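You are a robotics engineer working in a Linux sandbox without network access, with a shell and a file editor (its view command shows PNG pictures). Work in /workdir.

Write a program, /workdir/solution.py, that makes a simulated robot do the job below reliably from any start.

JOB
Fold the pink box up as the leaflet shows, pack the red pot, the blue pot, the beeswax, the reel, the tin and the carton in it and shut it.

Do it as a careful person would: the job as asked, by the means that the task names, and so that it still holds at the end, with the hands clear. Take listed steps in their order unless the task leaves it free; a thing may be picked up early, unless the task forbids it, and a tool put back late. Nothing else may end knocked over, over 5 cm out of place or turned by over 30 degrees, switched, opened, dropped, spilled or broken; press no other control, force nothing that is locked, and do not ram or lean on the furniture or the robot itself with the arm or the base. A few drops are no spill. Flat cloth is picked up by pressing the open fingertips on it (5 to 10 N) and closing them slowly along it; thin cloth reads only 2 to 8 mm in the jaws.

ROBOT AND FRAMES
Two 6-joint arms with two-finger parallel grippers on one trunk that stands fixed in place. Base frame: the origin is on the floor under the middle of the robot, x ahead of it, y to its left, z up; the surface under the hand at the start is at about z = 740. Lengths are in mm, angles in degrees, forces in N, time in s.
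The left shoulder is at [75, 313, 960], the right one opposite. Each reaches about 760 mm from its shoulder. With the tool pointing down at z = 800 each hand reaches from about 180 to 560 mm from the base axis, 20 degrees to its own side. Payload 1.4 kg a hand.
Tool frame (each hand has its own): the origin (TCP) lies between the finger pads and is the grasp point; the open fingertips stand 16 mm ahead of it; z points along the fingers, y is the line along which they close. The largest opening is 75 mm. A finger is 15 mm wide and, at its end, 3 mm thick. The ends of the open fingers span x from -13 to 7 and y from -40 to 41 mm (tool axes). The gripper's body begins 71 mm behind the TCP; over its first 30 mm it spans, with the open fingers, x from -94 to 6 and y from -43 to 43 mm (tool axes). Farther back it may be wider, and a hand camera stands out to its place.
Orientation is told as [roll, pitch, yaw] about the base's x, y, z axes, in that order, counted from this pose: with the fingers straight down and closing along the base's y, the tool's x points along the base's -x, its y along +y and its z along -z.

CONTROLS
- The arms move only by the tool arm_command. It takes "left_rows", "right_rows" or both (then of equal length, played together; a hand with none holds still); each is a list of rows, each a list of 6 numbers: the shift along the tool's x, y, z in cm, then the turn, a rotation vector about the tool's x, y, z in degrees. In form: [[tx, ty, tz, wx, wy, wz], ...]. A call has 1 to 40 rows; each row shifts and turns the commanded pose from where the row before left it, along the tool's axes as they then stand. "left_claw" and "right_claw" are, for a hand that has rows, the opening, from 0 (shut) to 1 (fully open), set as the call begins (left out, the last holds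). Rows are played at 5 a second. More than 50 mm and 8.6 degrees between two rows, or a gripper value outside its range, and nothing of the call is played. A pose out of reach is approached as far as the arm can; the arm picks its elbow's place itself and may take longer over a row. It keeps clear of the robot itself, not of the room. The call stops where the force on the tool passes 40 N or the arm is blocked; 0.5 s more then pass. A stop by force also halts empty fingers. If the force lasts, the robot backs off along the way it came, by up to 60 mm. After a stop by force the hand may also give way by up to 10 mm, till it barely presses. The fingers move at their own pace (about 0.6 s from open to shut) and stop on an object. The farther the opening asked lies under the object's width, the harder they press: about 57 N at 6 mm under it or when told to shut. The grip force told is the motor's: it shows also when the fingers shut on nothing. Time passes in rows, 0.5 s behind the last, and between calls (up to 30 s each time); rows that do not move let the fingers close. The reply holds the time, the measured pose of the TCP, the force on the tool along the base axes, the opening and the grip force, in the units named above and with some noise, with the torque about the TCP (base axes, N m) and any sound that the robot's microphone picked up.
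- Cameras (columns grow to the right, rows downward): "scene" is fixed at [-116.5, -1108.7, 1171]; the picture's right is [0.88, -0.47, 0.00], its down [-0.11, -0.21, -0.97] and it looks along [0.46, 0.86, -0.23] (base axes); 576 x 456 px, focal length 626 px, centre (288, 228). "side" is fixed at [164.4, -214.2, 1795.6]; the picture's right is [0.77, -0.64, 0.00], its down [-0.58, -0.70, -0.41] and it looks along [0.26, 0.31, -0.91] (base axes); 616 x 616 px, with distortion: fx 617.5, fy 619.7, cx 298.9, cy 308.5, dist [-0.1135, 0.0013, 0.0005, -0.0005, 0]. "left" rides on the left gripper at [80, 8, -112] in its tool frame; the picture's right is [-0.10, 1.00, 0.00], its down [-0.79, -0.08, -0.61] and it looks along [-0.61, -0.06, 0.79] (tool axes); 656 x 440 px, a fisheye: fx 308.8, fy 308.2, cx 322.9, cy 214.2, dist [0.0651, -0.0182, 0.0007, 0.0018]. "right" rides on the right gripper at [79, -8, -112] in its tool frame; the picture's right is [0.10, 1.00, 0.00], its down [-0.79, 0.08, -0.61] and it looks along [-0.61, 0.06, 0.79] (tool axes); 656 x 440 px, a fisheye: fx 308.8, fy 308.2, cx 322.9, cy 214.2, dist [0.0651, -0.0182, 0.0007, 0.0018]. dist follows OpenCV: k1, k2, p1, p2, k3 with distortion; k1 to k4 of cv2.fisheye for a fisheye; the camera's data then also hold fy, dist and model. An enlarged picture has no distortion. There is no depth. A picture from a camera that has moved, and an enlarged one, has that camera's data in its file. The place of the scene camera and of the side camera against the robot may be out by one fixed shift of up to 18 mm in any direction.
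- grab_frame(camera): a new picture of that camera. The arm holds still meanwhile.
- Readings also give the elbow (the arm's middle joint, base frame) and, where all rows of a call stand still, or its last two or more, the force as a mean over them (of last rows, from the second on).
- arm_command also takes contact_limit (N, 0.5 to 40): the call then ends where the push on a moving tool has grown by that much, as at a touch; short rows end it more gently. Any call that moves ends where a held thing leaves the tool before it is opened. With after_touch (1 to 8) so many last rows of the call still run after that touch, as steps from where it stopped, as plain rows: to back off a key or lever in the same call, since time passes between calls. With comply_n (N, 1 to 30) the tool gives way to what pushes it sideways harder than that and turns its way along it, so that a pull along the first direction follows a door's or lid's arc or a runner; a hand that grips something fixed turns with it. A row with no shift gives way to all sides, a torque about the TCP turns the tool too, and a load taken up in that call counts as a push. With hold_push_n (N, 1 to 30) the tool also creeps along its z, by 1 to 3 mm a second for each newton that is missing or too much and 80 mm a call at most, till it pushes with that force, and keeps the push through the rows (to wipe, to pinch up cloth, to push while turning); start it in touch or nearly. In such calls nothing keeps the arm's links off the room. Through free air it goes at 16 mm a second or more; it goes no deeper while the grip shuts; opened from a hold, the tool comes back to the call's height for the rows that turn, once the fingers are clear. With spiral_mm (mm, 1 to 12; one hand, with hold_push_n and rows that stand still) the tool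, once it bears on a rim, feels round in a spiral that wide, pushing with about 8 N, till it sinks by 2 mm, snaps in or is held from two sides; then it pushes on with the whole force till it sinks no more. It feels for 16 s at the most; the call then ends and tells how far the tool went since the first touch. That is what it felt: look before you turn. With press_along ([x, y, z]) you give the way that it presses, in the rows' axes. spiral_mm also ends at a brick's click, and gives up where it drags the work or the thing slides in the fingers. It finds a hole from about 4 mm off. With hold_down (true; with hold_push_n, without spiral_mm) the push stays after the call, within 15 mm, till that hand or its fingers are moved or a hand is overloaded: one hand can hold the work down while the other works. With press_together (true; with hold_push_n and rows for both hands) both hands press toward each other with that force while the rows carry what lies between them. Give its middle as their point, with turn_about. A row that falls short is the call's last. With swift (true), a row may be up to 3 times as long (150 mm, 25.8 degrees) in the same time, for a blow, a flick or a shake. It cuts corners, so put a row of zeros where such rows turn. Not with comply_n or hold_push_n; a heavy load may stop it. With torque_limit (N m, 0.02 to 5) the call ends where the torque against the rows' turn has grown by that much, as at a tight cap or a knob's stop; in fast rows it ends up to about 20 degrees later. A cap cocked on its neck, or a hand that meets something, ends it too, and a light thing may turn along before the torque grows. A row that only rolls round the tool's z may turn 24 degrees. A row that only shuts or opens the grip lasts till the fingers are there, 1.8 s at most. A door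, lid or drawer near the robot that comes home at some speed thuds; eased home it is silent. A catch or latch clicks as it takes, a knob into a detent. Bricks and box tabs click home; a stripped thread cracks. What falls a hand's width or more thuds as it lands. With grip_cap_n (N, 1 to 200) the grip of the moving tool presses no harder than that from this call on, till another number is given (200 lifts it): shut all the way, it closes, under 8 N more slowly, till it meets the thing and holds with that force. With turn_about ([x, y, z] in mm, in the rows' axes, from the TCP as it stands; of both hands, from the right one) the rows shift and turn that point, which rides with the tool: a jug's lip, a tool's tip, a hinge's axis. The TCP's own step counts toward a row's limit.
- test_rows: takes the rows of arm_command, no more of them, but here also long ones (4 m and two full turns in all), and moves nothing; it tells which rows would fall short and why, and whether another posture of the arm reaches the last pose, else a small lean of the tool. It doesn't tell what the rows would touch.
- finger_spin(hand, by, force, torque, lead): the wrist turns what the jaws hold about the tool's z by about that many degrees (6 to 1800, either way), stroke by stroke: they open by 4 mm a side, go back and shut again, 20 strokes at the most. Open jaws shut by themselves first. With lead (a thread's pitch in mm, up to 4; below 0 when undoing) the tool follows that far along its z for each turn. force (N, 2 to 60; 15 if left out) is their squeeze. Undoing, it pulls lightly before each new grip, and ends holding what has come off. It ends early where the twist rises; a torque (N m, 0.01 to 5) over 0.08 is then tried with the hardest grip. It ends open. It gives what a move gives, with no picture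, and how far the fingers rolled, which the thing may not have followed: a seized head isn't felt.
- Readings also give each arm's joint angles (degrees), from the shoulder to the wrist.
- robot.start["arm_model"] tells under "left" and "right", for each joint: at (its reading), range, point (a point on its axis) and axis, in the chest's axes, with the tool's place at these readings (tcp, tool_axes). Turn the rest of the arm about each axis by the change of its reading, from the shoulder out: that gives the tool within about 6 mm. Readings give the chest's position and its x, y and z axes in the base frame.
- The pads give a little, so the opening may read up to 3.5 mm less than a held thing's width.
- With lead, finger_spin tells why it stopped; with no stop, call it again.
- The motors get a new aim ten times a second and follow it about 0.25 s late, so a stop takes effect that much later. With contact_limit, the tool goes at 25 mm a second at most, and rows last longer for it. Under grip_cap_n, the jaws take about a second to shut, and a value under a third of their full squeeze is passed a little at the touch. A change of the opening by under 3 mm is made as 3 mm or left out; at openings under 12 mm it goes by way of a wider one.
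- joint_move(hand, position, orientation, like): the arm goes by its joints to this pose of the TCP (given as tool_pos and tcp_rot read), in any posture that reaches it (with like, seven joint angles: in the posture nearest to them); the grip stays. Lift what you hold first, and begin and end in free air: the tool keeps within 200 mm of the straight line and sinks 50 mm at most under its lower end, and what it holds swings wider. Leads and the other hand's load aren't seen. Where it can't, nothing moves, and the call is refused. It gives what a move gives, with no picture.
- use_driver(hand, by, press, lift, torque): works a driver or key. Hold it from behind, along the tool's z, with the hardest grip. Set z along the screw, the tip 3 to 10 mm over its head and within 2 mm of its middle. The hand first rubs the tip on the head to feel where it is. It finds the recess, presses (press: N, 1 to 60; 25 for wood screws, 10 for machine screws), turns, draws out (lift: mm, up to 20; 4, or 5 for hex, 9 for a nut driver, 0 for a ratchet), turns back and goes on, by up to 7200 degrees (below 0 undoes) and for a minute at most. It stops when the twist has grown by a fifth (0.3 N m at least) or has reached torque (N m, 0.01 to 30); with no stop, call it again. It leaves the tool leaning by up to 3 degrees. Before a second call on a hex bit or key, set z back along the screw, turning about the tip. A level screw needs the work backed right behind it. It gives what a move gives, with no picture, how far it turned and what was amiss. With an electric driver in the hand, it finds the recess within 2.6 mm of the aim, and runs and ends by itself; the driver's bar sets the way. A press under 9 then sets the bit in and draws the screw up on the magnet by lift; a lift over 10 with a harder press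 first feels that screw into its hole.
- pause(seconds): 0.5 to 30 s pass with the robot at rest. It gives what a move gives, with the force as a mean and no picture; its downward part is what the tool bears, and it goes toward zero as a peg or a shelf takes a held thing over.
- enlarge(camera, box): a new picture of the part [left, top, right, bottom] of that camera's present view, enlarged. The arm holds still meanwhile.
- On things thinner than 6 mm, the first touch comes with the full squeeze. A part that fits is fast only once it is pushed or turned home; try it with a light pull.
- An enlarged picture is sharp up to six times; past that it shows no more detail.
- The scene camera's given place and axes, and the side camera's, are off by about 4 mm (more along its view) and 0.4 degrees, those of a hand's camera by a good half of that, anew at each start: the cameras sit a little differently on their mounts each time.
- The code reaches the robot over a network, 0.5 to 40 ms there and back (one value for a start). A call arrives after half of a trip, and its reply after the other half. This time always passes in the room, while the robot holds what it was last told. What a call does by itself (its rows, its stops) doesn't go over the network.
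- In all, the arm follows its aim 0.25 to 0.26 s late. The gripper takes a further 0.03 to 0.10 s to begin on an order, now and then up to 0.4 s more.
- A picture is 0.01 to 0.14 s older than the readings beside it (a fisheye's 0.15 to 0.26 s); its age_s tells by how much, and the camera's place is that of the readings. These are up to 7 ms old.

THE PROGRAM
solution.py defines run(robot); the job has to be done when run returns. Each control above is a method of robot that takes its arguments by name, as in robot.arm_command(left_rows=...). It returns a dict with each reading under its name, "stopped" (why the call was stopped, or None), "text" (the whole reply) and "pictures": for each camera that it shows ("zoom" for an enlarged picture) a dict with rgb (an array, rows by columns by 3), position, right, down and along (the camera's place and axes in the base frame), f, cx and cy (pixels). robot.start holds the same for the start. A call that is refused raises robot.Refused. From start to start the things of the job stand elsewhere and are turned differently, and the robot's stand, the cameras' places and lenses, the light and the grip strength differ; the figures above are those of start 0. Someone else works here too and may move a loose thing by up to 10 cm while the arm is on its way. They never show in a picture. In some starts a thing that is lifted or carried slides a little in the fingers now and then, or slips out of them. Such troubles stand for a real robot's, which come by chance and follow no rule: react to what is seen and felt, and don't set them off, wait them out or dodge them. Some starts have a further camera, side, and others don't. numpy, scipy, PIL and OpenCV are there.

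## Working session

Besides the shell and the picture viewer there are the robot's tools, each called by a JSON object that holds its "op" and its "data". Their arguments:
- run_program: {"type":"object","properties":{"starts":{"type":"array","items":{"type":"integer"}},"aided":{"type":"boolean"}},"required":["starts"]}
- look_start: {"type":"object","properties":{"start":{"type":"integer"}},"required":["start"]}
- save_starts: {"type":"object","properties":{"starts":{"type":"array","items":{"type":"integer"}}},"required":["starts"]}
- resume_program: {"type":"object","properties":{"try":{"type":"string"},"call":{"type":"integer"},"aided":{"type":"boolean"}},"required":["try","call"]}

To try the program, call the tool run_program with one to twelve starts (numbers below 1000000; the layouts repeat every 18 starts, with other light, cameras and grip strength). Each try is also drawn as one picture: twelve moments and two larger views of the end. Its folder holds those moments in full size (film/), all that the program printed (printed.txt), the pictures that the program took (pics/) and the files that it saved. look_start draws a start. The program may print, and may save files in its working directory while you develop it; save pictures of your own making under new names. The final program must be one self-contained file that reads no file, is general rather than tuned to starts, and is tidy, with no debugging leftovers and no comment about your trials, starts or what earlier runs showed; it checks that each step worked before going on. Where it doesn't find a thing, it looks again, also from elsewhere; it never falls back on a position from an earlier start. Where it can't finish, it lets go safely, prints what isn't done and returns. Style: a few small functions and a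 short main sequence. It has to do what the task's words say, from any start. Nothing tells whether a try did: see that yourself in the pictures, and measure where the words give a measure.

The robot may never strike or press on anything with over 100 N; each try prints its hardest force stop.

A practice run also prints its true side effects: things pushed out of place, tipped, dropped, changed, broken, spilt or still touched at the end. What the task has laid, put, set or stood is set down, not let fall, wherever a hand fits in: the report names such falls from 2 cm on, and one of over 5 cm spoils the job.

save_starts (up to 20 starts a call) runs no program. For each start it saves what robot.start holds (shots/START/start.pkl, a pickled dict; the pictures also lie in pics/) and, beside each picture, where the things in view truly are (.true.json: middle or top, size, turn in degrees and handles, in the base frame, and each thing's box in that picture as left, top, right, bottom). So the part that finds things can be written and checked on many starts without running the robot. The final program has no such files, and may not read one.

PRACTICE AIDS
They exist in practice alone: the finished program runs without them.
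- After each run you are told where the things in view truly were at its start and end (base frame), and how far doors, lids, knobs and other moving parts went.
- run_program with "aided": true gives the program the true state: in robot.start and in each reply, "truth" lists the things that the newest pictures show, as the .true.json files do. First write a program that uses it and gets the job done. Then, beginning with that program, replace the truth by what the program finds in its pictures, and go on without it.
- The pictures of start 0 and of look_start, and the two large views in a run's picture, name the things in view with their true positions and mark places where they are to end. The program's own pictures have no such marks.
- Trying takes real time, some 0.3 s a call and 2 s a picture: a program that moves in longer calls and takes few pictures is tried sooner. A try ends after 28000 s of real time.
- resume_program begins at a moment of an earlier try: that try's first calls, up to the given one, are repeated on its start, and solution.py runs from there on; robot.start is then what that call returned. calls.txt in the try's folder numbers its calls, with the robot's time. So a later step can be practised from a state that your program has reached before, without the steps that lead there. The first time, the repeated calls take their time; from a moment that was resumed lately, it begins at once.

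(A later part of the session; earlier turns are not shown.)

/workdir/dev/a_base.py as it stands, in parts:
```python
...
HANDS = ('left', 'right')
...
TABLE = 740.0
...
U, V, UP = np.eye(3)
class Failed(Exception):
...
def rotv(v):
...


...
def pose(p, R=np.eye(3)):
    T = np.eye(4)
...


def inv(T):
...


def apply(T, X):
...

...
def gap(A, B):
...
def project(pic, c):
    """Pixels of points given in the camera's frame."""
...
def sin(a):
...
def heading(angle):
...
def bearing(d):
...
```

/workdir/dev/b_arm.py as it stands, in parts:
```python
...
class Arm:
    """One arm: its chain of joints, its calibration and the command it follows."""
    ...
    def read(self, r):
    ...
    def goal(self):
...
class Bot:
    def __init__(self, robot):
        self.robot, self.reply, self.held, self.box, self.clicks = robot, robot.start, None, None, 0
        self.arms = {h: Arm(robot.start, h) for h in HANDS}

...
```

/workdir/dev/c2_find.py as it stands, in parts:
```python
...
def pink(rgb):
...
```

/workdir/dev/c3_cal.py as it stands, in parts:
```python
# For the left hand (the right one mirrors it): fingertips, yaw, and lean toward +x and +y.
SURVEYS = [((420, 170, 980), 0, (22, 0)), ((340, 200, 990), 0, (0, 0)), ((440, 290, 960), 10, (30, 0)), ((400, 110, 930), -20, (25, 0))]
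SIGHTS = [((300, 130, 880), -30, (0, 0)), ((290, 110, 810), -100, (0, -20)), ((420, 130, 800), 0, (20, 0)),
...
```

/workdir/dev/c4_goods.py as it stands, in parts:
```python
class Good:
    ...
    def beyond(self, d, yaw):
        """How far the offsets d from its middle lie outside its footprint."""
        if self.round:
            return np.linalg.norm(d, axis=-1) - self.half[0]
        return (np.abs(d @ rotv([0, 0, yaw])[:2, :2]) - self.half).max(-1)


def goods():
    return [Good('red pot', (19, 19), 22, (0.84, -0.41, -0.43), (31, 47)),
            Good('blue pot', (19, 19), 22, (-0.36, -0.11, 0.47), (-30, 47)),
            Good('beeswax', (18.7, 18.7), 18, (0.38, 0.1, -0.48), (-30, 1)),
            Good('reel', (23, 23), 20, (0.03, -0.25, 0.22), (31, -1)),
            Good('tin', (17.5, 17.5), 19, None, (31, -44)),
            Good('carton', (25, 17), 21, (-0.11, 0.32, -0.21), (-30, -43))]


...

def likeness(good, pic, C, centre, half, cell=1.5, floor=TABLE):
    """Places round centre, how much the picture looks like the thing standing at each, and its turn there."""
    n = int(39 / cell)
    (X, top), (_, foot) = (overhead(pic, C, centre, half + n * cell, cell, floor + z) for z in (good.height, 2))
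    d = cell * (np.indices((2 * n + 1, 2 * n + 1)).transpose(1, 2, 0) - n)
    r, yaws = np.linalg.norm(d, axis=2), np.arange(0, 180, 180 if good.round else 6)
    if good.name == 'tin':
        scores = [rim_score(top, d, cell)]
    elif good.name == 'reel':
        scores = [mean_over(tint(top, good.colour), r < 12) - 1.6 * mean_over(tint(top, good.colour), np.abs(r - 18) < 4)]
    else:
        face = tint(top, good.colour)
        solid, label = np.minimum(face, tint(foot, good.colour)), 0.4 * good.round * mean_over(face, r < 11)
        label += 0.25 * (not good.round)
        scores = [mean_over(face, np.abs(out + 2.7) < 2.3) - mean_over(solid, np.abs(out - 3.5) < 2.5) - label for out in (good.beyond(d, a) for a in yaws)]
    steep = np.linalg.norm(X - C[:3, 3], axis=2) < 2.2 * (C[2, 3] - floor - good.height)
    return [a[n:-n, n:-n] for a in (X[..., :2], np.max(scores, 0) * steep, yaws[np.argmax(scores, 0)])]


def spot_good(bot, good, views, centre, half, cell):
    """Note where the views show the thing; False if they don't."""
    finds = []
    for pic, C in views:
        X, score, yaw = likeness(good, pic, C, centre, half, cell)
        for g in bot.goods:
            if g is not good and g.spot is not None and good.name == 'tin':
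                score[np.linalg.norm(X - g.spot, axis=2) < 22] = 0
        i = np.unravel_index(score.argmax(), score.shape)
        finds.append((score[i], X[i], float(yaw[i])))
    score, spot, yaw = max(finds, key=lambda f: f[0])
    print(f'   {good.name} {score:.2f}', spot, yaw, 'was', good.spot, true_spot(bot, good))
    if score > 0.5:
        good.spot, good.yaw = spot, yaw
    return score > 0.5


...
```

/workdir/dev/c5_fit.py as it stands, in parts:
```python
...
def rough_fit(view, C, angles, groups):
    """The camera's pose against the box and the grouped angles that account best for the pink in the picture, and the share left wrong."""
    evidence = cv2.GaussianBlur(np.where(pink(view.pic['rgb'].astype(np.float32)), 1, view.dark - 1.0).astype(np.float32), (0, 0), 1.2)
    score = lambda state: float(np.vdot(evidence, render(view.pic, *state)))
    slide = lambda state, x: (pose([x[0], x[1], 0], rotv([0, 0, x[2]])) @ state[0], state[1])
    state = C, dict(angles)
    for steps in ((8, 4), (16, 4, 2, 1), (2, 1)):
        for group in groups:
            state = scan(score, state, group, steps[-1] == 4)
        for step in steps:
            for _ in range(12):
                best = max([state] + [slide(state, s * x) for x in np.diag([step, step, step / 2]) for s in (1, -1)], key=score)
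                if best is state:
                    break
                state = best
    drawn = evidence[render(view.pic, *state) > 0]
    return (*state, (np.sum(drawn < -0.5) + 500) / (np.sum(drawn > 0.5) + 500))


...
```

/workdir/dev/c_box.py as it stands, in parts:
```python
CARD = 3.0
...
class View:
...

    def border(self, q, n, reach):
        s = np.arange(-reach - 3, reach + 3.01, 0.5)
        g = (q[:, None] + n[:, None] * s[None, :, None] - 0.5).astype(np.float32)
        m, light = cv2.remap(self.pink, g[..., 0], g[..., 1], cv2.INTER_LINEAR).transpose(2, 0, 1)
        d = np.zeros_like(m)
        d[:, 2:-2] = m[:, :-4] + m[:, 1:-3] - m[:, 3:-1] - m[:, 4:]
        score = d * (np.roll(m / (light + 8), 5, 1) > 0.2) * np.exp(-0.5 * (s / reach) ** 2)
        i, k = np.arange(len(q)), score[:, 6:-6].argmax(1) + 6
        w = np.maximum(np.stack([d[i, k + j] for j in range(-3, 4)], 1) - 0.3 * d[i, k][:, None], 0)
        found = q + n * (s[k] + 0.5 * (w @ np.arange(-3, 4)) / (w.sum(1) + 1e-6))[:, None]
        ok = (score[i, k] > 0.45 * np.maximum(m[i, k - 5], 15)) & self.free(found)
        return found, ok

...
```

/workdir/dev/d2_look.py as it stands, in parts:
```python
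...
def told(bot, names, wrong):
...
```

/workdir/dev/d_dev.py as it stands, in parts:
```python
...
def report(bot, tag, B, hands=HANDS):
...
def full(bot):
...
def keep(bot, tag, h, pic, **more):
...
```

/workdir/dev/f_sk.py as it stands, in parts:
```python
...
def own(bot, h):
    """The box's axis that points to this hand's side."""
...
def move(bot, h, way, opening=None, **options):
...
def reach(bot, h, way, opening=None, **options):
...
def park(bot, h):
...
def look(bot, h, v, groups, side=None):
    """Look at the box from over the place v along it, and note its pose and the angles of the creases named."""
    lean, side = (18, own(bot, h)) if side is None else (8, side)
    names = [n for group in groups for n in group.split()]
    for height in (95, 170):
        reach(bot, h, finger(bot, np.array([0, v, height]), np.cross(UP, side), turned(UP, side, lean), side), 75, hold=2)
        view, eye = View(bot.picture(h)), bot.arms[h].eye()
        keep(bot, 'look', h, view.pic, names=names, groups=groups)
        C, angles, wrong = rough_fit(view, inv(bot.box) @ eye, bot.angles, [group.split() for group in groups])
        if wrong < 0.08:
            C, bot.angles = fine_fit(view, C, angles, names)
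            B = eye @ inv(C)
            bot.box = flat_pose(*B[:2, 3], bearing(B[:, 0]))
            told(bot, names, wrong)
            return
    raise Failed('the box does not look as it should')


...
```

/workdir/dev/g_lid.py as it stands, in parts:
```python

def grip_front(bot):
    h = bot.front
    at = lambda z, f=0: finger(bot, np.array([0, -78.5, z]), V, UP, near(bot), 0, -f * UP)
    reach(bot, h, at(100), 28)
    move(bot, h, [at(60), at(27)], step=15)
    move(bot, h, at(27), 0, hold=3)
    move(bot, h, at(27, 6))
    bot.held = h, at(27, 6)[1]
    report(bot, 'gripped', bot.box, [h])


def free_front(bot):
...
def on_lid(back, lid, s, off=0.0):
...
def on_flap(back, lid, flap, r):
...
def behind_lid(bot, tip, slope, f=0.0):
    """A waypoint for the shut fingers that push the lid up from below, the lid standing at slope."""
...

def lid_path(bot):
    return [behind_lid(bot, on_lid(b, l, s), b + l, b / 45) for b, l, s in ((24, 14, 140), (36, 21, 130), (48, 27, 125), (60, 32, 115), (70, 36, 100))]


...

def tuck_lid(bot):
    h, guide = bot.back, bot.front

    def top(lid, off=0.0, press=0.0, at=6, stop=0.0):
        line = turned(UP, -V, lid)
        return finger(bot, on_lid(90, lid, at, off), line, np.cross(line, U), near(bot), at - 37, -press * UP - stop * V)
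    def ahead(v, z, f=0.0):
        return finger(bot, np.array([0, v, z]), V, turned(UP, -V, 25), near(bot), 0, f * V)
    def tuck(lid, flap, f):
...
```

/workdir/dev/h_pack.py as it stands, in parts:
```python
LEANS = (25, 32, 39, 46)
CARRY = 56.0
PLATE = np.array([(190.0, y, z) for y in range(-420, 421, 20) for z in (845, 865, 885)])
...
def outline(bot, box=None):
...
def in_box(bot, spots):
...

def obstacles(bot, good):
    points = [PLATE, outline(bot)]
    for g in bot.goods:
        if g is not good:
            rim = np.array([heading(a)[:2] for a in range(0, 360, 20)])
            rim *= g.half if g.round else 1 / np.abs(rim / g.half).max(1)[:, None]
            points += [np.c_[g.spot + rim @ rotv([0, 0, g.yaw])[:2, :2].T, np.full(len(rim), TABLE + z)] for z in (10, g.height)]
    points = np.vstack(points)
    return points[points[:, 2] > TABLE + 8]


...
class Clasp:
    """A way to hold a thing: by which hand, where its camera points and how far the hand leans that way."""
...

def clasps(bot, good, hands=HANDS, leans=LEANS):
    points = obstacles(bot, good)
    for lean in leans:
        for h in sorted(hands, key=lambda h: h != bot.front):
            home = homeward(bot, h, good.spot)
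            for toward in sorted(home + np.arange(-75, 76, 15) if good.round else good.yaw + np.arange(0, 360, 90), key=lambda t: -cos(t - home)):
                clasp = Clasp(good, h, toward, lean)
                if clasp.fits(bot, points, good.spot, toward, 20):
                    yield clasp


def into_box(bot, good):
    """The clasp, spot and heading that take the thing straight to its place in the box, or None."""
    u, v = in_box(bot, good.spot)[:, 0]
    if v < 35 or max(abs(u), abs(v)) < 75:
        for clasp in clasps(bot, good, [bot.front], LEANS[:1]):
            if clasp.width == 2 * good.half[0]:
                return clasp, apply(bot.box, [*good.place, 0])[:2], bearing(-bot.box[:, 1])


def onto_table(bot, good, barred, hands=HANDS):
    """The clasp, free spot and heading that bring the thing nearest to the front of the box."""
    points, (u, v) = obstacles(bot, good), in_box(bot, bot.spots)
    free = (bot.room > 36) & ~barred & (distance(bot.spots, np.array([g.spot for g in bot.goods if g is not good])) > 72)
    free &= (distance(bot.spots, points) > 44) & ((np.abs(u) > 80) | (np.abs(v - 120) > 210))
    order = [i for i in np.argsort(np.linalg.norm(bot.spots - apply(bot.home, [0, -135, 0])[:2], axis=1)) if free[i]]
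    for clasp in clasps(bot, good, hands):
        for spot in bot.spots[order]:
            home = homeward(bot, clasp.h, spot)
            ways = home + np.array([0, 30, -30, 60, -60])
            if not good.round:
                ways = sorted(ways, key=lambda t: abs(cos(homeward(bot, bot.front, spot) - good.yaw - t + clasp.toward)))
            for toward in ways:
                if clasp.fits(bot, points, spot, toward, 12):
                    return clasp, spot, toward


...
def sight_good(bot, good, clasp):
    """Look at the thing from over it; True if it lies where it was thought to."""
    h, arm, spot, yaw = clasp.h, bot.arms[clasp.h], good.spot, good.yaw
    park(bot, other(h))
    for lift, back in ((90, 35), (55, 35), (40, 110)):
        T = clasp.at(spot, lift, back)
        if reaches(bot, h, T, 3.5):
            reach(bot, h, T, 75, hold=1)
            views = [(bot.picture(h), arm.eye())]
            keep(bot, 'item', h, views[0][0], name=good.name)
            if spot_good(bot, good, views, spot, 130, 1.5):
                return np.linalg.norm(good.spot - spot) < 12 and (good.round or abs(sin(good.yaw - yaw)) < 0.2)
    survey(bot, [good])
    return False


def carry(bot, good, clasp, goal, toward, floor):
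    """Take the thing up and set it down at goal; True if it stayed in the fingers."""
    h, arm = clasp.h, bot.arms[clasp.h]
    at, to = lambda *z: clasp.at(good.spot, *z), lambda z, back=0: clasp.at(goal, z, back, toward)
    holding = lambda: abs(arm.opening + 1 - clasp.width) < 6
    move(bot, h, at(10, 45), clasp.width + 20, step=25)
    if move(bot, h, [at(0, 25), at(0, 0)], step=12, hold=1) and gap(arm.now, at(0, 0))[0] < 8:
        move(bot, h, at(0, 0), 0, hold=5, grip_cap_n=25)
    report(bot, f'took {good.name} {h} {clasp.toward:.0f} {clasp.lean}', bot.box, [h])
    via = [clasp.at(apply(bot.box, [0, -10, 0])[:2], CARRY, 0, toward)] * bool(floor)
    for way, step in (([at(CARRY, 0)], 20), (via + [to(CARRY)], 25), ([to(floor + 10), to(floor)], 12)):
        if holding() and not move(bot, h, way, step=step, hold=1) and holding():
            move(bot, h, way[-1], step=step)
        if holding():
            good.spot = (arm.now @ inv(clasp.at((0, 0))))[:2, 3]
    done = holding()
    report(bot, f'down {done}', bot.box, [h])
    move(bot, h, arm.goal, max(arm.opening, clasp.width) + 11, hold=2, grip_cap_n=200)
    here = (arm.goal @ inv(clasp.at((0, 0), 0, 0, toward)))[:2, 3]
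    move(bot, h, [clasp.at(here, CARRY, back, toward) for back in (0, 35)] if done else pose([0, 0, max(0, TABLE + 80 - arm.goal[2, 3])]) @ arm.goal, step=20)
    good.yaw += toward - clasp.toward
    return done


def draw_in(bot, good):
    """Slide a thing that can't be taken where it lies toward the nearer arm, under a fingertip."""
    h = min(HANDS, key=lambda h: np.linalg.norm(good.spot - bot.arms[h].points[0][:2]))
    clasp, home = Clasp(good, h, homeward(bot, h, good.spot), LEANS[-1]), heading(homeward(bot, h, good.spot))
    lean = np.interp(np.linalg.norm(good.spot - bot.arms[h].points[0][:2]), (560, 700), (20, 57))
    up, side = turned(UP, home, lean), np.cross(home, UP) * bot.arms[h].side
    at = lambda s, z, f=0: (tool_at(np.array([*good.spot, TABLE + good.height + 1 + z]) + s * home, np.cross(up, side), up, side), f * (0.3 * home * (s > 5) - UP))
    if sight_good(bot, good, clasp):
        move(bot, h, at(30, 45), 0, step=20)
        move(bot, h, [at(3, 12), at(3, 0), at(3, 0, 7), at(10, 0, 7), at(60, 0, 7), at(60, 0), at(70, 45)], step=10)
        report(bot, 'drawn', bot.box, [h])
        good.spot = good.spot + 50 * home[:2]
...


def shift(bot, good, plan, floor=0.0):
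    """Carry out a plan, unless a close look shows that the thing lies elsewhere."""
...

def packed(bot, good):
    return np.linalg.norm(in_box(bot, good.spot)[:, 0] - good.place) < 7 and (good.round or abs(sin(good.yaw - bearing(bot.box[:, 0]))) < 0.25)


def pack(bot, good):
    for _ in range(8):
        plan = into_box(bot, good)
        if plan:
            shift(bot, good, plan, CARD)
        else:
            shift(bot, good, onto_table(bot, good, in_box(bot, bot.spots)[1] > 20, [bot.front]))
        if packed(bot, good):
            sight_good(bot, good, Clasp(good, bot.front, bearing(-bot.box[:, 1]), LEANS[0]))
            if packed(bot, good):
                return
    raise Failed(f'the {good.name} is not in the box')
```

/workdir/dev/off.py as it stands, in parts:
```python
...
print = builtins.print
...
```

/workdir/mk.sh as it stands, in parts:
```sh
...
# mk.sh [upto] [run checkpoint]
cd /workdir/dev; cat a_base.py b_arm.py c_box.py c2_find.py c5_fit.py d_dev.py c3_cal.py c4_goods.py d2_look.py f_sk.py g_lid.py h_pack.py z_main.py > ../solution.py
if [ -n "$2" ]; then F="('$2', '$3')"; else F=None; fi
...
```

```bash
cd /workdir; cp -r dev dev_bak_073; python3 - <<'EOF'
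import re
def sub(f,a,b,n=1):
    s=open('dev/'+f).read(); assert a in s,(f,a); open('dev/'+f,'w').write(s.replace(a,b,n))
sub('c_box.py','''    def border(self, q, n, reach):''','''    def hide(self, points):
        """Disregard what a thing with these corners, in the camera's frame, covers."""
        cv2.fillConvexPoly(self.dark, cv2.convexHull(np.int32(np.clip(project(self.pic, points), -3000, 3000))), 1)

    def border(self, q, n, reach):''')
sub('c5_fit.py','''np.where(pink(view.pic['rgb'].astype(np.float32)), 1, view.dark - 1.0).astype(np.float32)''','''(pink(view.pic['rgb'].astype(np.float32)) * 2 - np.float32(1)).astype(np.float32) * (1 - view.dark)''')
sub('c4_goods.py','''        return (np.abs(d @ rotv([0, 0, yaw])[:2, :2]) - self.half).max(-1)
''','''        return (np.abs(d @ rotv([0, 0, yaw])[:2, :2]) - self.half).max(-1)

    def hull(self, margin=0.0):
        rim = np.array([heading(a)[:2] for a in range(0, 360, 20)])
        rim *= self.half + margin if self.round else 1 / np.abs(rim / (self.half + margin)).max(1)[:, None]
        return np.array([(*p, TABLE + z) for p in self.spot + rim @ rotv([0, 0, self.yaw])[:2, :2].T for z in (9 - margin, self.height + margin)])
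''')
sub('c4_goods.py','''(31, 47)),''','''(29, 47)),''')
sub('c4_goods.py','''(-0.36, -0.11, 0.47), (-30, 47)),''','''(-0.36, -0.11, 0.47), (-30, 47)),''')
sub('c4_goods.py','''(31, -1)),''','''(27, 1)),''')
sub('c4_goods.py','''(31, -44)),''','''(33, -43)),''')
sub('c4_goods.py','''(-30, -43))]''','''(-26, -43))]''')
sub('c4_goods.py','''def spot_good(bot, good, views, centre, half, cell):''','''def spot_good(bot, good, views, centre, half, cell, floor=0.0):''')
sub('c4_goods.py','''likeness(good, pic, C, centre, half, cell)
''','''likeness(good, pic, C, centre, half, cell, TABLE + floor)
''')
sub('c4_goods.py','''def likeness(good, pic, C, centre, half, cell=1.5, floor=TABLE):''','''def likeness(good, pic, C, centre, half, cell, floor):''')
sub('c3_cal.py','((400, 110, 930), -20, (25, 0))','((400, 110, 975), -20, (20, 0))')
sub('f_sk.py','''        keep(bot, 'look', h, view.pic, names=names, groups=groups)
''','''        keep(bot, 'look', h, view.pic, names=names, groups=groups)
        for g in bot.goods:
            view.hide(apply(inv(eye), g.hull(5)))
''')
sub('f_sk.py','''            told(bot, names, wrong)
            return
''','''            told(bot, names, wrong)
            return view.pic, eye
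        print('   look failed', keep.n, round(wrong, 3))
''')
sub('h_pack.py','''    points = [PLATE, outline(bot)]
    for g in bot.goods:
        if g is not good:
            rim = np.array([heading(a)[:2] for a in range(0, 360, 20)])
            rim *= g.half if g.round else 1 / np.abs(rim / g.half).max(1)[:, None]
            points += [np.c_[g.spot + rim @ rotv([0, 0, g.yaw])[:2, :2].T, np.full(len(rim), TABLE + z)] for z in (10, g.height)]
    points = np.vstack(points)
''','''    points = np.vstack([PLATE, outline(bot)] + [g.hull() for g in bot.goods if g is not good])
''')
sub('h_pack.py','''def obstacles(bot, good):''','''def boxed(bot, good):
    return np.abs(in_box(bot, good.spot)).max() < 72


def obstacles(bot, good):''')
sub('h_pack.py','CARRY = 56.0','CARRY = 62.0')
s=open('dev/h_pack.py').read()
def cut(s,a,b,new):
    i=s.index(a); j=s.index(b,i) if b else len(s); return s[:i]+new+s[j:]
s=cut(s,'def into_box','def onto_table','''def berth(bot, good):
    """The free place in the box that is nearest to the thing's own."""
    places = good.place + np.mgrid[-70:71:2, -100:101:2].reshape(2, -1).T
    spots = apply(bot.box, np.c_[places, np.zeros(len(places))])[:, :2]
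    cost = np.linalg.norm(places - good.place, axis=1) + 20 * np.maximum(np.abs(places - [0, 2]) + good.half - [62, 66], 0).sum(1)
    for g in bot.goods:
        if g is not good and boxed(bot, g):
            cost += 10 * np.maximum(good.half[1] + 2 - g.beyond(spots - g.spot, g.yaw), 0)
    return spots[cost.argmin()]


def into_box(bot, good):
    """The clasp, spot and heading that take the thing straight to its place in the box, or None."""
    if in_box(bot, good.spot)[1, 0] < 35 or boxed(bot, good):
        for clasp in clasps(bot, good, [bot.front], LEANS[:1]):
            if clasp.width == 2 * good.half[0]:
                return clasp, berth(bot, good), bearing(-bot.box[:, 1])


''')
s=s.replace('def clasps(bot, good, hands=HANDS, leans=LEANS):','def clasps(bot, good, hands, leans=LEANS):')
s=s.replace('def onto_table(bot, good, barred, hands=HANDS):','def onto_table(bot, good, barred):').replace('for clasp in clasps(bot, good, hands):','for clasp in clasps(bot, good, bot.hands):')
s=s.replace('h = min(HANDS, key=lambda h: np.linalg.norm(good.spot','h = min(bot.hands, key=lambda h: np.linalg.norm(good.spot')
s=s.replace('spot_good(bot, good, views, spot, 130, 1.5):','spot_good(bot, good, views, spot, 130, 1.5, CARD * boxed(bot, good)):')
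s=cut(s,'def carry','def draw_in','''def carry(bot, good, clasp, goal, toward, floor):
    """Take the thing up and set it down at goal, or back where it lay if that place is blocked; True if it stayed in the fingers."""
    h, arm, origin = clasp.h, bot.arms[clasp.h], (good.spot, clasp.toward, CARD * boxed(bot, good))
    holding = lambda: abs(arm.opening + 1 - clasp.width) < 6
    at = lambda z, back=0: clasp.at(spot, level + z, back, way)
    spot, way, level = origin
    move(bot, h, at(10, 45), clasp.width + 20, step=25)
    if move(bot, h, [at(0, 25), at(0)], step=12, hold=1) and gap(arm.now, at(0))[0] < 8:
        move(bot, h, at(0), 0, hold=5, grip_cap_n=25)
    report(bot, f'took {good.name} {h} {clasp.toward:.0f} {clasp.lean}', bot.box, [h])
    via = [clasp.at(apply(bot.box, [0, -10, 0])[:2], CARRY, 0, toward)] * bool(floor)
    for place in ((goal, toward, floor), origin):
        up = at(CARRY - level)
        spot, way, level = place
        for leg, step in (([up], 20), (via + [at(CARRY - level)], 25), ([at(10), at(0)], 12)):
            if holding():
                move(bot, h, leg, step=step, hold=1)
                good.spot = apply(arm.now @ inv(clasp.at((0, 0), level)), TABLE * UP)[:2]
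        if not holding() or gap(arm.now, at(0))[0] < 15:
            break
    done = holding()
    report(bot, f'down {done}', bot.box, [h])
    move(bot, h, arm.goal, max(arm.opening, clasp.width) + 9, hold=2, grip_cap_n=200)
    move(bot, h, [at(CARRY, back) for back in (0, 35)] if done else pose([0, 0, max(0, TABLE + 90 - arm.goal[2, 3])]) @ arm.goal, step=20)
    good.yaw += way - clasp.toward
    return done


''')
s=cut(s,'def packed',None,'''def pack(bot, good):
    """Put the thing in the box, and look whether it stands there in its place."""
    for attempt in range(8):
        plan = into_box(bot, good)
        if plan:
            shift(bot, good, plan, CARD)
        elif not boxed(bot, good):
            shift(bot, good, onto_table(bot, good, in_box(bot, bot.spots)[1] > 20))
        view = look(bot, bot.front, -20, ['back lid'])
        if boxed(bot, good) and not spot_good(bot, good, [view], good.spot, 60, 1.5, CARD):
            sight_good(bot, good, Clasp(good, bot.front, bearing(-bot.box[:, 1]), LEANS[0]))
        neat = np.linalg.norm(good.spot - berth(bot, good)) < 8 and (good.round or abs(sin(good.yaw - bearing(bot.box[:, 0]))) < 0.25)
        if boxed(bot, good) and (neat or attempt > 2 or not into_box(bot, good)):
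            return
    raise Failed(f'the {good.name} is not in the box')
''')
open('dev/h_pack.py','w').write(s)
s=open('dev/g_lid.py').read()
s=cut(s,'def lid_path','def tuck_lid','''def lid_path(bot, slope=0):
    """Waypoints that push the lid up from the slope it has."""
    steps = ((24, 14, 140), (36, 21, 130), (48, 27, 125), (60, 32, 115), (70, 36, 100), (82, 34, 75))
    return [behind_lid(bot, on_lid(b, l, s), b + l, b / 40) for b, l, s in steps if b + l > slope]


def push_lid(bot):
    """While one hand holds the front wall, the other pushes the lid up from behind, and the back wall with it."""
    h, back, lid = bot.back, bot.angles['back'], bot.angles['lid']
    grip_front(bot)
    if back + lid < 25:
        reach(bot, h, behind_lid(bot, np.array([0, 335, 90]), 0), 0)
        move(bot, h, [behind_lid(bot, np.array([0, v, z]), 0) for v, z in ((330, 12), (297, 7))], step=15)
        way = [behind_lid(bot, on_flap(b, l, bot.angles['flap'], 14), b + l, 0.5) for b, l in ((8, 4), (16, 9))]
    else:
        reach(bot, h, behind_lid(bot, np.array([0, 310, 110]), 40), 0)
        way = [behind_lid(bot, on_lid(back, lid, 125, 20), back + lid)]
    move(bot, h, way + lid_path(bot, back + lid), step=12, hold=1)
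    report(bot, 'upright', bot.box)


def raise_back(bot):
    for _ in range(3):
        push_lid(bot)
        move(bot, bot.back, [T for T, _ in lid_path(bot)[-2:0:-1]] + [behind_lid(bot, np.array([0, 310, 110]), 40)], step=15)
        park(bot, bot.back)
        free_front(bot)
        look(bot, bot.front, -20, ['back lid'])
        if bot.angles['back'] > 25:
            bot.hands = [bot.front]
            return
    raise Failed('the back wall does not stand')


''')
s=s.replace('''    grip_front(bot)
    reach(bot, h, behind_lid(bot, np.array([0, 300, 110]), 40), 0)
    move(bot, h, lid_path(bot)[1:], step=12)
    report(bot, 'upright', bot.box)
    free_front(bot)
''','''    push_lid(bot)
    free_front(bot)
''')
open('dev/g_lid.py','w').write(s)
sub('b_arm.py',"self.arms = {h: Arm(robot.start, h) for h in HANDS}","self.arms, self.hands = {h: Arm(robot.start, h) for h in HANDS}, HANDS")
EOF
./mk.sh done 072 gathered; cat dev/off.py | head -20
```

```text
import pickle, json, sys, glob, builtins, os
os.chdir('/tmp')
exec(open('/workdir/solution.py').read())
print = builtins.print
def start(n): return pickle.load(open(f'/workdir/shots/{n}/start.pkl','rb'))
def things(n):
    out={}
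    for f in glob.glob(f'/workdir/shots/{n}/pics/*.true.json'):
        d=json.load(open(f))
        for t in (d if isinstance(d,list) else d.get('things',d)): out.setdefault(t['name'],t)
    return out
def kept(run,tag=''):
    return [dict(pickle.load(open(f,'rb')),file=f) for f in sorted(glob.glob(f'/workdir/runs/{run}/k[0-9]*{tag}.pkl'))]
def offbot(s):
    class R: start=s
    return Bot(R)
def hand_points(w=0):
    P=[]
    for s in (1,-1):
        for x,t,z in ((5.5,1.7,16),(-5.5,1.7,16),(6,5,0),(-15,5,0),(6,6.5,-10),(-26,6.5,-10),(6,15,-34),(-48,15,-34),(6,24,-52),(-94,10,-55)):
```

{"op": "resume_program", "data": {"try": "072_start0", "call": 499, "aided": true}}

```text
start 0: the program ran to its end; ended at 1237 s after 192 calls; force stops 0; side effects: none; picture: runs/074_start0/film.png
truly, at the start (base frame, mm): pink box middle [386.0, -24.0, 741.0], turned 5.0 degrees; red pot middle [537.0, 235.0, 751.0], turned -177.0 degrees; pink box inside top [386.0, -22.0, 743.0], turned 5.0 degrees; blue pot middle [512.0, 352.0, 751.0], turned 20.0 degrees; beeswax middle [591.0, -194.0, 749.0], turned 19.0 degrees; reel middle [608.0, 58.0, 750.0], turned 126.0 degrees; tin middle [535.0, 51.0, 749.0], turned -180.0 degrees; carton middle [607.0, -77.0, 750.0], turned 64.0 degrees; purple t-shirt middle [447.0, 669.0, 765.0], its own corners (two of the hem, then the upper outer ends) [[380.0, 667.0, 742.0], [446.0, 644.0, 767.0], [424.0, 749.0, 741.0], [426.0, 591.0, 741.0]], the middle of its top edge [517.0, 741.0, 741.0], 20% lying open; teal peg bar middle [436.0, -528.0, 753.0], turned -87.0 degrees; pink peg bar middle [486.0, -532.0, 753.0], turned 88.0 degrees; pink box lid flap middle [360.0, 277.0, 741.0], turned to 0.0 degrees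 (shut 90.0, open 0.0); pink peg bar middle [536.0, -528.0, 753.0], turned -89.0 degrees; pink box inner wall middle [400.0, -183.0, 741.0], turned to 0.0 degrees (shut 90.0, open 0.0); pink box left front ear middle [295.0, -139.0, 741.0], turned to -0.0 degrees (shut 90.0, open 0.0); pink box wall top middle [398.0, -156.0, 741.0], turned to -0.0 degrees (shut 90.0, open 0.0)
truly, at the end (base frame, mm): pink box middle [400.0, -50.0, 741.0], turned 1.0 degrees; red pot middle [429.0, -27.0, 754.0], turned 165.0 degrees; pink box inside top [400.0, -48.0, 743.0], turned 1.0 degrees; blue pot middle [351.0, -33.0, 754.0], turned 68.0 degrees; beeswax middle [372.0, -65.0, 752.0], turned 114.0 degrees; reel middle [415.0, -67.0, 753.0], turned 175.0 degrees; tin middle [434.0, -105.0, 752.0], turned -115.0 degrees; carton middle [371.0, -102.0, 753.0], turned -173.0 degrees; pink box lid flap middle [399.0, 12.0, 945.0], turned to -5.8 degrees (shut 90.0, open 0.0); pink box lid middle [399.0, 39.0, 852.0], turned to 55.4 degrees (shut 90.0, open 0.0); pink box left lid wing middle [327.0, 19.0, 850.0], turned to 89.3 degrees (shut 90.0, open 0.0); pink box right lid wing middle [469.0, 21.0, 850.0], turned to 95.2 degrees (shut 90.0, open 0.0); pink box wall top middle [401.0, -128.0, 790.0], turned to 84.1 degrees (shut 90.0, open 0.0); pink box inner wall middle [401.0, -125.0, 766.0], turned to 95.0 degrees (shut 90.0, open 0.0); pink box front wall middle [401.0, -132.0, 766.0], turned to 89.4 degrees (shut 90.0, open 0.0); pink box left front ear middle [354.0, -129.0, 765.0], turned to 89.6 degrees (shut 90.0, open 0.0)
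truly, parts that move: pink box lid flap turns from 90 (shut) to 0 (open) degrees: 0 at the start, -24.8 to 101.1 on the way, -5.8 at the end; pink box inner wall turns from 90 (shut) to 0 (open) degrees: 0 at the start, 0 to 95.4 on the way, 95 at the end; pink box left front ear turns from 90 (shut) to 0 (open) degrees: -0 at the start, -0 to 90.1 on the way, 89.6 at the end; pink box wall top turns from 90 (shut) to 0 (open) degrees: -0 at the start, -0 to 88.6 on the way, 84.1 at the end; pink box left lid wing turns from 90 (shut) to 0 (open) degrees: 0.6 at the start, 0.2 to 172 on the way, 89.3 at the end; pink box lid turns from 90 (shut) to 0 (open) degrees: -0.1 at the start, -0.1 to 91.2 on the way, 55.4 at the end; pink box back wall turns from 90 (shut) to 0 (open) degrees: 0.1 at the start, -0.2 to 90.6 on the way, 74.9 at the end; pink box right back ear turns from 90 (shut) to 0 (open) degrees: 91.9 at the start, 88.3 to 91.9 on the way, 89.5 at the end
```

```bash
cd /workdir; cut -c1-200 runs/074_start0/log.txt
```

```text
gripped r (-1,-79,25) d(-1,-1,-2) e(-3,-1,-1) F(0,1,-8) o9 | [393, -32, 742, 2] inner=92.6
upright l (-1,55,116) d(-1,-1,-1) e(-5,0,-1) F(3,-3,-1) o0 r (-1,-80,25) d(-1,-1,-2) e(-5,-0,-6) F(-2,-1,-9) o9 | [394, -33, 741, 2] lid=19.7
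   look 1 t=941 wrong=0.009 (391,-32,2) (394,-33,741,2,0) back=33.8/nan lid=11.3/8
CHECKPOINT open 512 t=941
   red pot 0.89 [ 380.45 -170.36] 0.0 was [ 376.95 -167.86] (array([ 380.5, -169.4,  751. ]), 135.0, 0)
took red pot right -157 25 r (-14,-137,3) d(-1,1,-2) e(0,2,4) F(2,1,-1) o37 | [394, -33, 741, 2] 
down True r (27,48,7) d(-2,-1,-0) e(-3,3,-0) F(-0,1,-3) o37 | [394, -33, 741, 2] back=35.0
   look 3 t=963 wrong=0.009 (393,-33,2) (395,-33,741,2,0) back=34.3/35 lid=9.7/8
   red pot 0.92 [418.15  16.99] 0.0 was [416.65  15.49] (array([415.9,  17.5, 754. ]), -156.0, 0)
   blue pot 0.88 [517.75 -63.81] 0.0 was [518.75 -64.31] (array([515.7, -63.7, 751. ]), 5.0, 0)
took blue pot right -153 25 r (128,-31,5) d(2,2,0) e(-1,-4,-2) F(2,1,-1) o36 | [395, -33, 741, 2] 
down True r (-32,48,7) d(-2,-2,-0) e(-4,5,-2) F(0,0,-4) o36 | [395, -33, 741, 2] 
   look 5 t=984 wrong=0.011 (393,-33,2) (395,-33,741,2,0) back=35.2/34 lid=7.4/8
   blue pot 0.89 [361.26   6.23] 0.0 was [359.76  10.73] (array([358.9,   8.6, 754. ]), 69.0, 0)
   beeswax 0.88 [ 588. -192.] 0.0 was [ 587.5 -192.5] (array([ 587.5, -192.9,  749. ]), 19.0, 0)
took beeswax right -168 25 r (195,-164,6) d(4,1,1) e(0,-6,-3) F(4,1,-1) o33 | [395, -33, 741, 2] 
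down True r (-32,1,8) d(-2,-3,-0) e(-5,4,-2) F(-0,0,-3) o33 | [395, -33, 741, 2] 
   look 7 t=1007 wrong=0.015 (393,-34,2) (395,-33,741,2,0) back=35.6/34 lid=7.7/8
   beeswax 0.86 [363.12 -48.31] 0.0 was [361.62 -36.31] (array([360.8, -44.4, 752. ]), 121.0, 0)
   beeswax 0.85 [363.62 -47.81] 0.0 was [363.12 -48.31] (array([360.8, -44.4, 752. ]), 121.0, 0)
took beeswax right -80 25 r (-30,-13,7) d(0,-2,-1) e(-4,-0,-4) F(-0,0,-2) o34 | [394, -33, 741, 2] 
down True r (-32,0,7) d(-2,-3,-1) e(-4,4,-1) F(-0,1,-4) o34 | [394, -33, 741, 2] 
   look 9 t=1024 wrong=0.011 (394,-33,2) (396,-33,741,2,0) back=34.5/34 lid=7.8/8
   beeswax 0.87 [365.42 -33.79] 0.0 was [360.92 -36.79] (array([361.8, -30.4, 752. ]), 115.0, 0)
   reel 0.80 [ 454.38 -173.66] 0.0 was [ 449.38 -171.16] (array([ 452.5, -172.6,  750. ]), 99.0, 0)
took reel right -162 25 r (60,-141,4) d(2,1,-1) e(2,-3,4) F(1,0,-1) o45 | [396, -33, 741, 2] 
down True r (25,2,8) d(-2,-1,-0) e(-1,2,4) F(1,1,-4) o45 | [396, -33, 741, 2] 
   look 11 t=1046 wrong=0.015 (393,-31,2) (396,-33,741,2,0) back=34.8/34 lid=7.2/8
   reel 0.87 [419.03 -34.32] 0.0 was [419.03 -32.82] (array([417.8, -35.5, 753. ]), 172.0, 0)
   tin 0.75 [565.95  -0.95] 0.0 was [565.45  -2.95] (array([563.9,  -1.8, 749. ]), 176.0, 0)
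took tin right -150 25 r (175,26,5) d(-1,0,0) e(-1,1,-0) F(1,0,-1) o34 | [396, -33, 741, 2] 
down True r (36,-44,7) d(-1,-1,-1) e(-0,3,3) F(-2,-0,-1) o34 | [396, -33, 741, 2] 
   look 13 t=1067 wrong=0.013 (394,-32,2) (397,-32,741,2,0) back=32.1/34 lid=11.1/8
   tin 0.79 [430.01 -76.46] 0.0 was [430.01 -76.46] (array([427.7, -74.5, 752. ]), -122.0, 0)
   carton 0.68 [ 514.9  -143.15] 78.0 was [ 515.9  -149.65] (array([ 514.6, -143.7,  750. ]), 77.0, 0)
took carton right -192 25 r (122,-115,4) d(3,1,-0) e(4,-2,3) F(3,1,-1) o49 | [397, -32, 741, 2] 
down True r (-29,-43,7) d(-3,-3,-1) e(-1,5,1) F(-0,-0,-2) o49 | [397, -32, 741, 2] 
   look 15 t=1091 wrong=0.017 (393,-31,2) (396,-33,741,2,0) back=33.4/34 lid=9.4/8
   carton 0.67 [366.73 -75.28] 6.0 was [366.73 -78.28] (array([364.7, -75.4, 753. ]), -178.0, 0)
CHECKPOINT packed 596 t=1091
gripped r (-0,-80,25) d(-0,-1,-2) e(-3,1,-2) F(2,1,-8) o9 | [396, -33, 741, 2] 
upright l (-1,56,116) d(-1,-0,-1) e(0,1,-2) F(3,-2,0) o0 r (-0,-79,25) d(-0,-1,-2) e(-3,1,-1) F(1,0,-9) o9 | [397, -33, 741, 2] 
over l (-1,34,99) d(-1,1,-1) e(0,6,-2) F(4,-4,-1) o0 | [397, -39, 741, 1] back=90.6 lid=39.9
  steer 1 (-11,5,-24) l (0,50,72) d(0,-1,0) e(-3,1,-1) F(0,-0,-3) o60 | [397, -38, 741, 1] lid=57.4
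poised l (-4,50,49) d(-4,1,-17) e(11,11,-1) F(-2,-1,-6) o60 | [397, -37, 741, 1] flap=47.3 lid=78.7
CHECKPOINT poised 610 t=1121
  steer 2 (-48,-1,-15) r (1,-97,98) d(1,0,3) e(1,-1,1) F(-2,-1,1) o0 | [397, -37, 741, 1] flap=44.9 lid=85.6
  steer 2 (-1,-9,17) r (-3,-89,82) d(-3,4,-3) e(6,5,-1) F(-1,-0,0) o0 | [397, -37, 741, 1] 
  steer 2 (10,8,11) r (-0,-87,80) d(-0,1,1) e(3,0,1) F(3,1,0) o0 | [397, -37, 741, 1] 
  steer 2 (-27,3,8) r (2,-81,71) d(2,2,0) e(4,-3,1) F(-2,-0,-0) o0 | [397, -37, 741, 1] 
  steer 2 (-26,4,-4) r (-1,-78,65) d(-1,1,-0) e(3,1,0) F(1,-1,-1) o0 | [397, -37, 741, 1] 
  steer 2 (-21,8,-16) r (-0,-76,59) d(-0,1,1) e(2,0,0) F(-1,1,-3) o0 | [397, -37, 741, 1] flap=31.1 lid=88.2
  steer 2 (-13,26,-44) r (-0,-74,57) d(-0,1,5) e(3,1,-2) F(3,4,-7) o0 | [397, -37, 741, 1] bear-=89.4 flap=18.3 lid=90.4
pitched 75 l (-5,55,45) d(-5,8,-16) e(18,14,0) F(3,-3,-5) o60 r (-0,-74,56) d(-0,1,4) e(3,2,-2) F(1,2,-6) o0 | [397, -37, 741, 1] flap=8.2
pitched 79 l (-5,54,47) d(-5,9,-11) e(18,17,-2) F(2,-6,-8) o60 r (-0,-74,56) d(-0,1,3) e(3,2,-2) F(1,3,-6) o0 | [397, -37, 741, 1] 
left l (-5,53,47) d(-5,7,-11) e(17,15,-3) F(3,-4,-8) o60 r (-1,-119,70) d(-1,1,0) e(-3,-1,2) F(-1,-1,-0) o0 | [397, -37, 741, 1] back=89.4 bear+=89.5 flap=11.5 lid=88.8
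push 84 l (-5,52,49) d(-4,7,-6) e(13,15,-2) F(2,-4,-10) o60 | [397, -37, 741, 1] 
push 90 l (-4,52,52) d(-4,8,1) e(8,16,-1) F(2,-4,-11) o60 | [397, -37, 741, 1] 
push 90 l (-4,52,51) d(-4,8,0) e(12,17,-1) F(2,-3,-14) o60 | [397, -37, 741, 1] flap=9.8
CHECKPOINT shut 638 t=1148
off l (-4,85,112) d(-0,2,1) e(4,1,-2) F(-3,2,-0) o60 | [397, -37, 741, 1] back=68.0 lid=57.8
   look 16 t=1163 wrong=0.027 (394,-35,1) (397,-37,741,1,0) back=1.0/68 lid=86.0/55
gripped r (-1,-79,26) d(-1,-1,-1) e(-1,1,1) F(-1,0,-9) o9 | [397, -37, 741, 1] bear+=88.3 inner=95.3
upright l (-0,55,127) d(-0,-2,10) e(-15,2,0) F(2,-4,-3) o0 r (-1,-79,26) d(-1,-1,-1) e(-1,1,0) F(0,0,-9) o9 | [397, -37, 741, 1] flap=26.3 lid=63.6
over l (3,41,124) d(3,8,24) e(-11,9,7) F(3,-9,-10) o0 | [400, -44, 741, 1] 
  steer 2 (-20,-17,-58) l (5,51,107) d(5,1,35) e(-39,8,7) F(1,-9,-19) o60 | [402, -54, 741, 0] back=66.4 lid=60.5 wing-=88.9
poised l (4,47,104) d(4,-2,38) e(-56,14,3) F(2,-12,-25) o61 | [402, -54, 741, 0] back=69.2 wing-=86.9
CHECKPOINT poised 658 t=1195
  steer 2 (-48,0,-15) r (1,-97,97) d(1,0,2) e(1,-1,-0) F(-1,0,1) o0 | [403, -65, 741, -1] back=75.0 lid=57.1 wing+=88.3 wing-=85.3
  steer 2 (-15,-10,19) r (-4,-89,83) d(-4,4,-2) e(6,8,2) F(1,-0,0) o0 | [403, -65, 741, -1] wing+=84.9
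  steer 2 (-11,5,13) r (-0,-87,78) d(-0,1,-0) e(2,2,1) F(1,1,-1) o0 | [403, -65, 741, -1] 
  steer 2 (-31,6,0) r (1,-81,72) d(1,2,1) e(4,-2,1) F(-1,-0,-1) o0 | [403, -65, 741, -1] wing-=88.8
  steer 0 (-31,6,0) r (-0,-78,64) d(-0,1,-1) e(3,3,2) F(1,1,-2) o0 | [403, -65, 741, -1] wing+=88.2
  steer 2 (-28,27,-7) r (0,-78,58) d(0,-2,-0) e(0,1,-5) F(0,4,-2) o0 | [403, -65, 741, -1] flap=32.5 wing+=94.0
  steer 2 (-35,56,-6) r (-0,-79,50) d(-0,-4,-2) e(-6,4,-7) F(0,7,-1) o0 | [403, -65, 741, -1] back=79.4 wing+=98.6
pitched 75 l (5,22,100) d(5,-24,39) e(-96,8,-6) F(1,-7,-20) o61 r (0,-81,49) d(0,-6,-3) e(-11,3,-8) F(0,9,-2) o0 | [403, -64, 741, 0] flap=41.1 wing+=106.0
pitched 79 l (6,22,101) d(6,-24,42) e(-93,8,-3) F(1,-7,-22) o61 r (0,-82,49) d(0,-7,-3) e(-12,4,-10) F(1,11,-2) o0 | [403, -64, 741, 0] flap=37.2 wing+=110.2
left l (4,24,61) d(4,-22,3) e(-38,-7,-3) F(-0,2,-8) o60 r (1,-120,70) d(1,0,0) e(-2,-1,1) F(-2,-0,0) o0 | [400, -54, 741, 1] back=86.4 flap=-6.0 lid=83.5
push 84 l (3,24,58) d(3,-21,3) e(-38,-7,-1) F(2,2,-11) o60 | [400, -53, 741, 1] 
push 90 l (3,23,53) d(3,-22,2) e(-39,-9,0) F(2,-0,-11) o60 | [400, -53, 741, 1] flap=-24.8 lid=88.7
push 90 l (4,25,52) d(4,-20,1) e(-33,-9,0) F(0,3,-13) o60 | [400, -52, 744, 1] flap=-22.5 lid=90.9
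CHECKPOINT shut 684 t=1220
off l (2,57,111) d(-2,2,-2) e(5,10,-2) F(-1,-0,1) o60 | [400, -50, 741, 1] back=74.9 lid=58.6 wing+=95.4
   look failed 17 0.111
   look failed 18 0.103
FAILED the box does not look as it should
```

View /workdir/runs/074_start0/film.png

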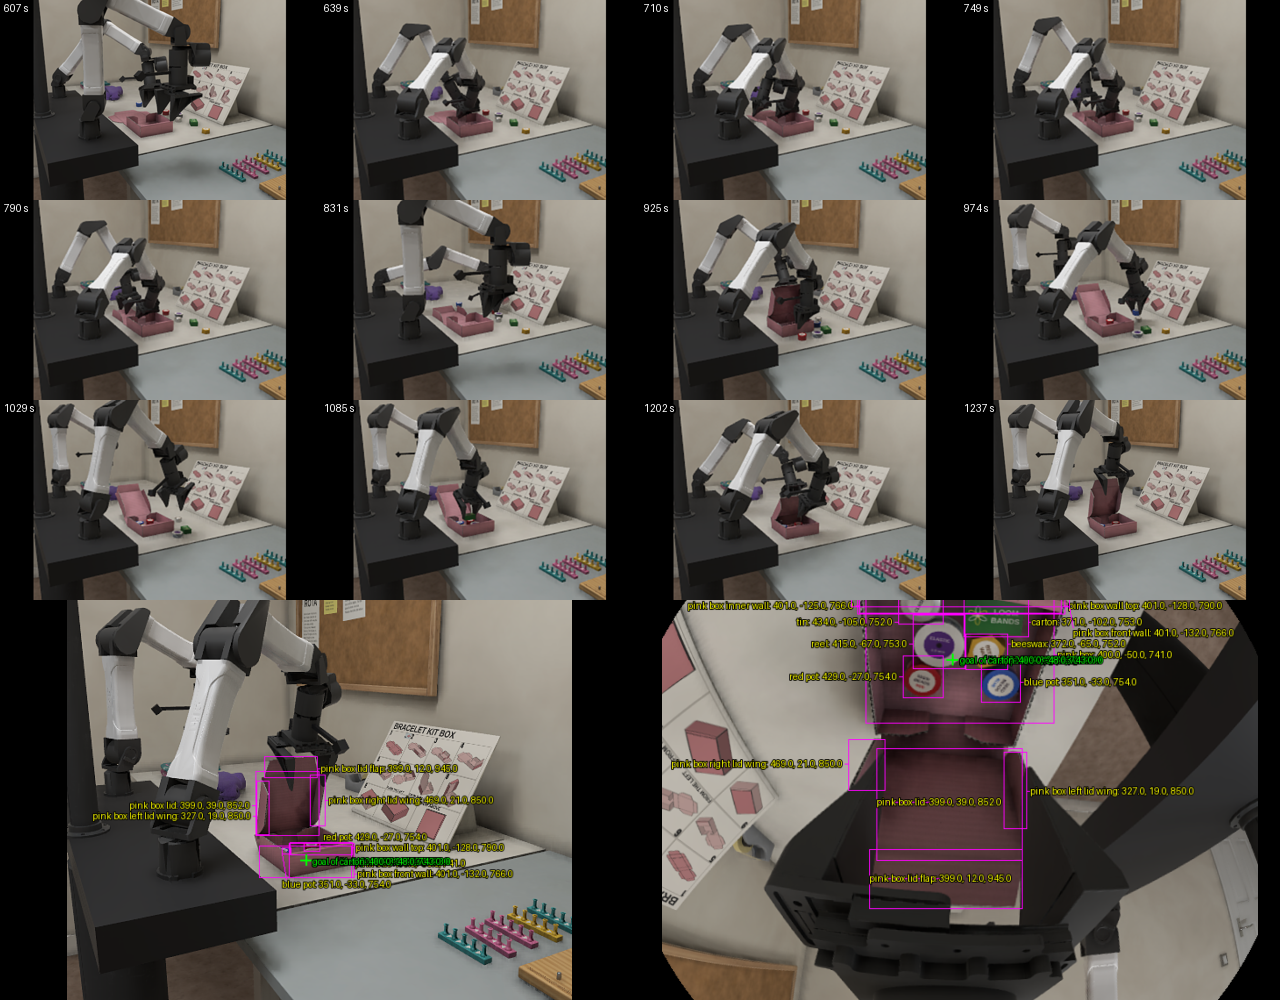

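```bash
cd /workdir; python3 km.py 540 074:15,16,17
```

```text
['k015_look', 'k016_look', 'k017_look']
```

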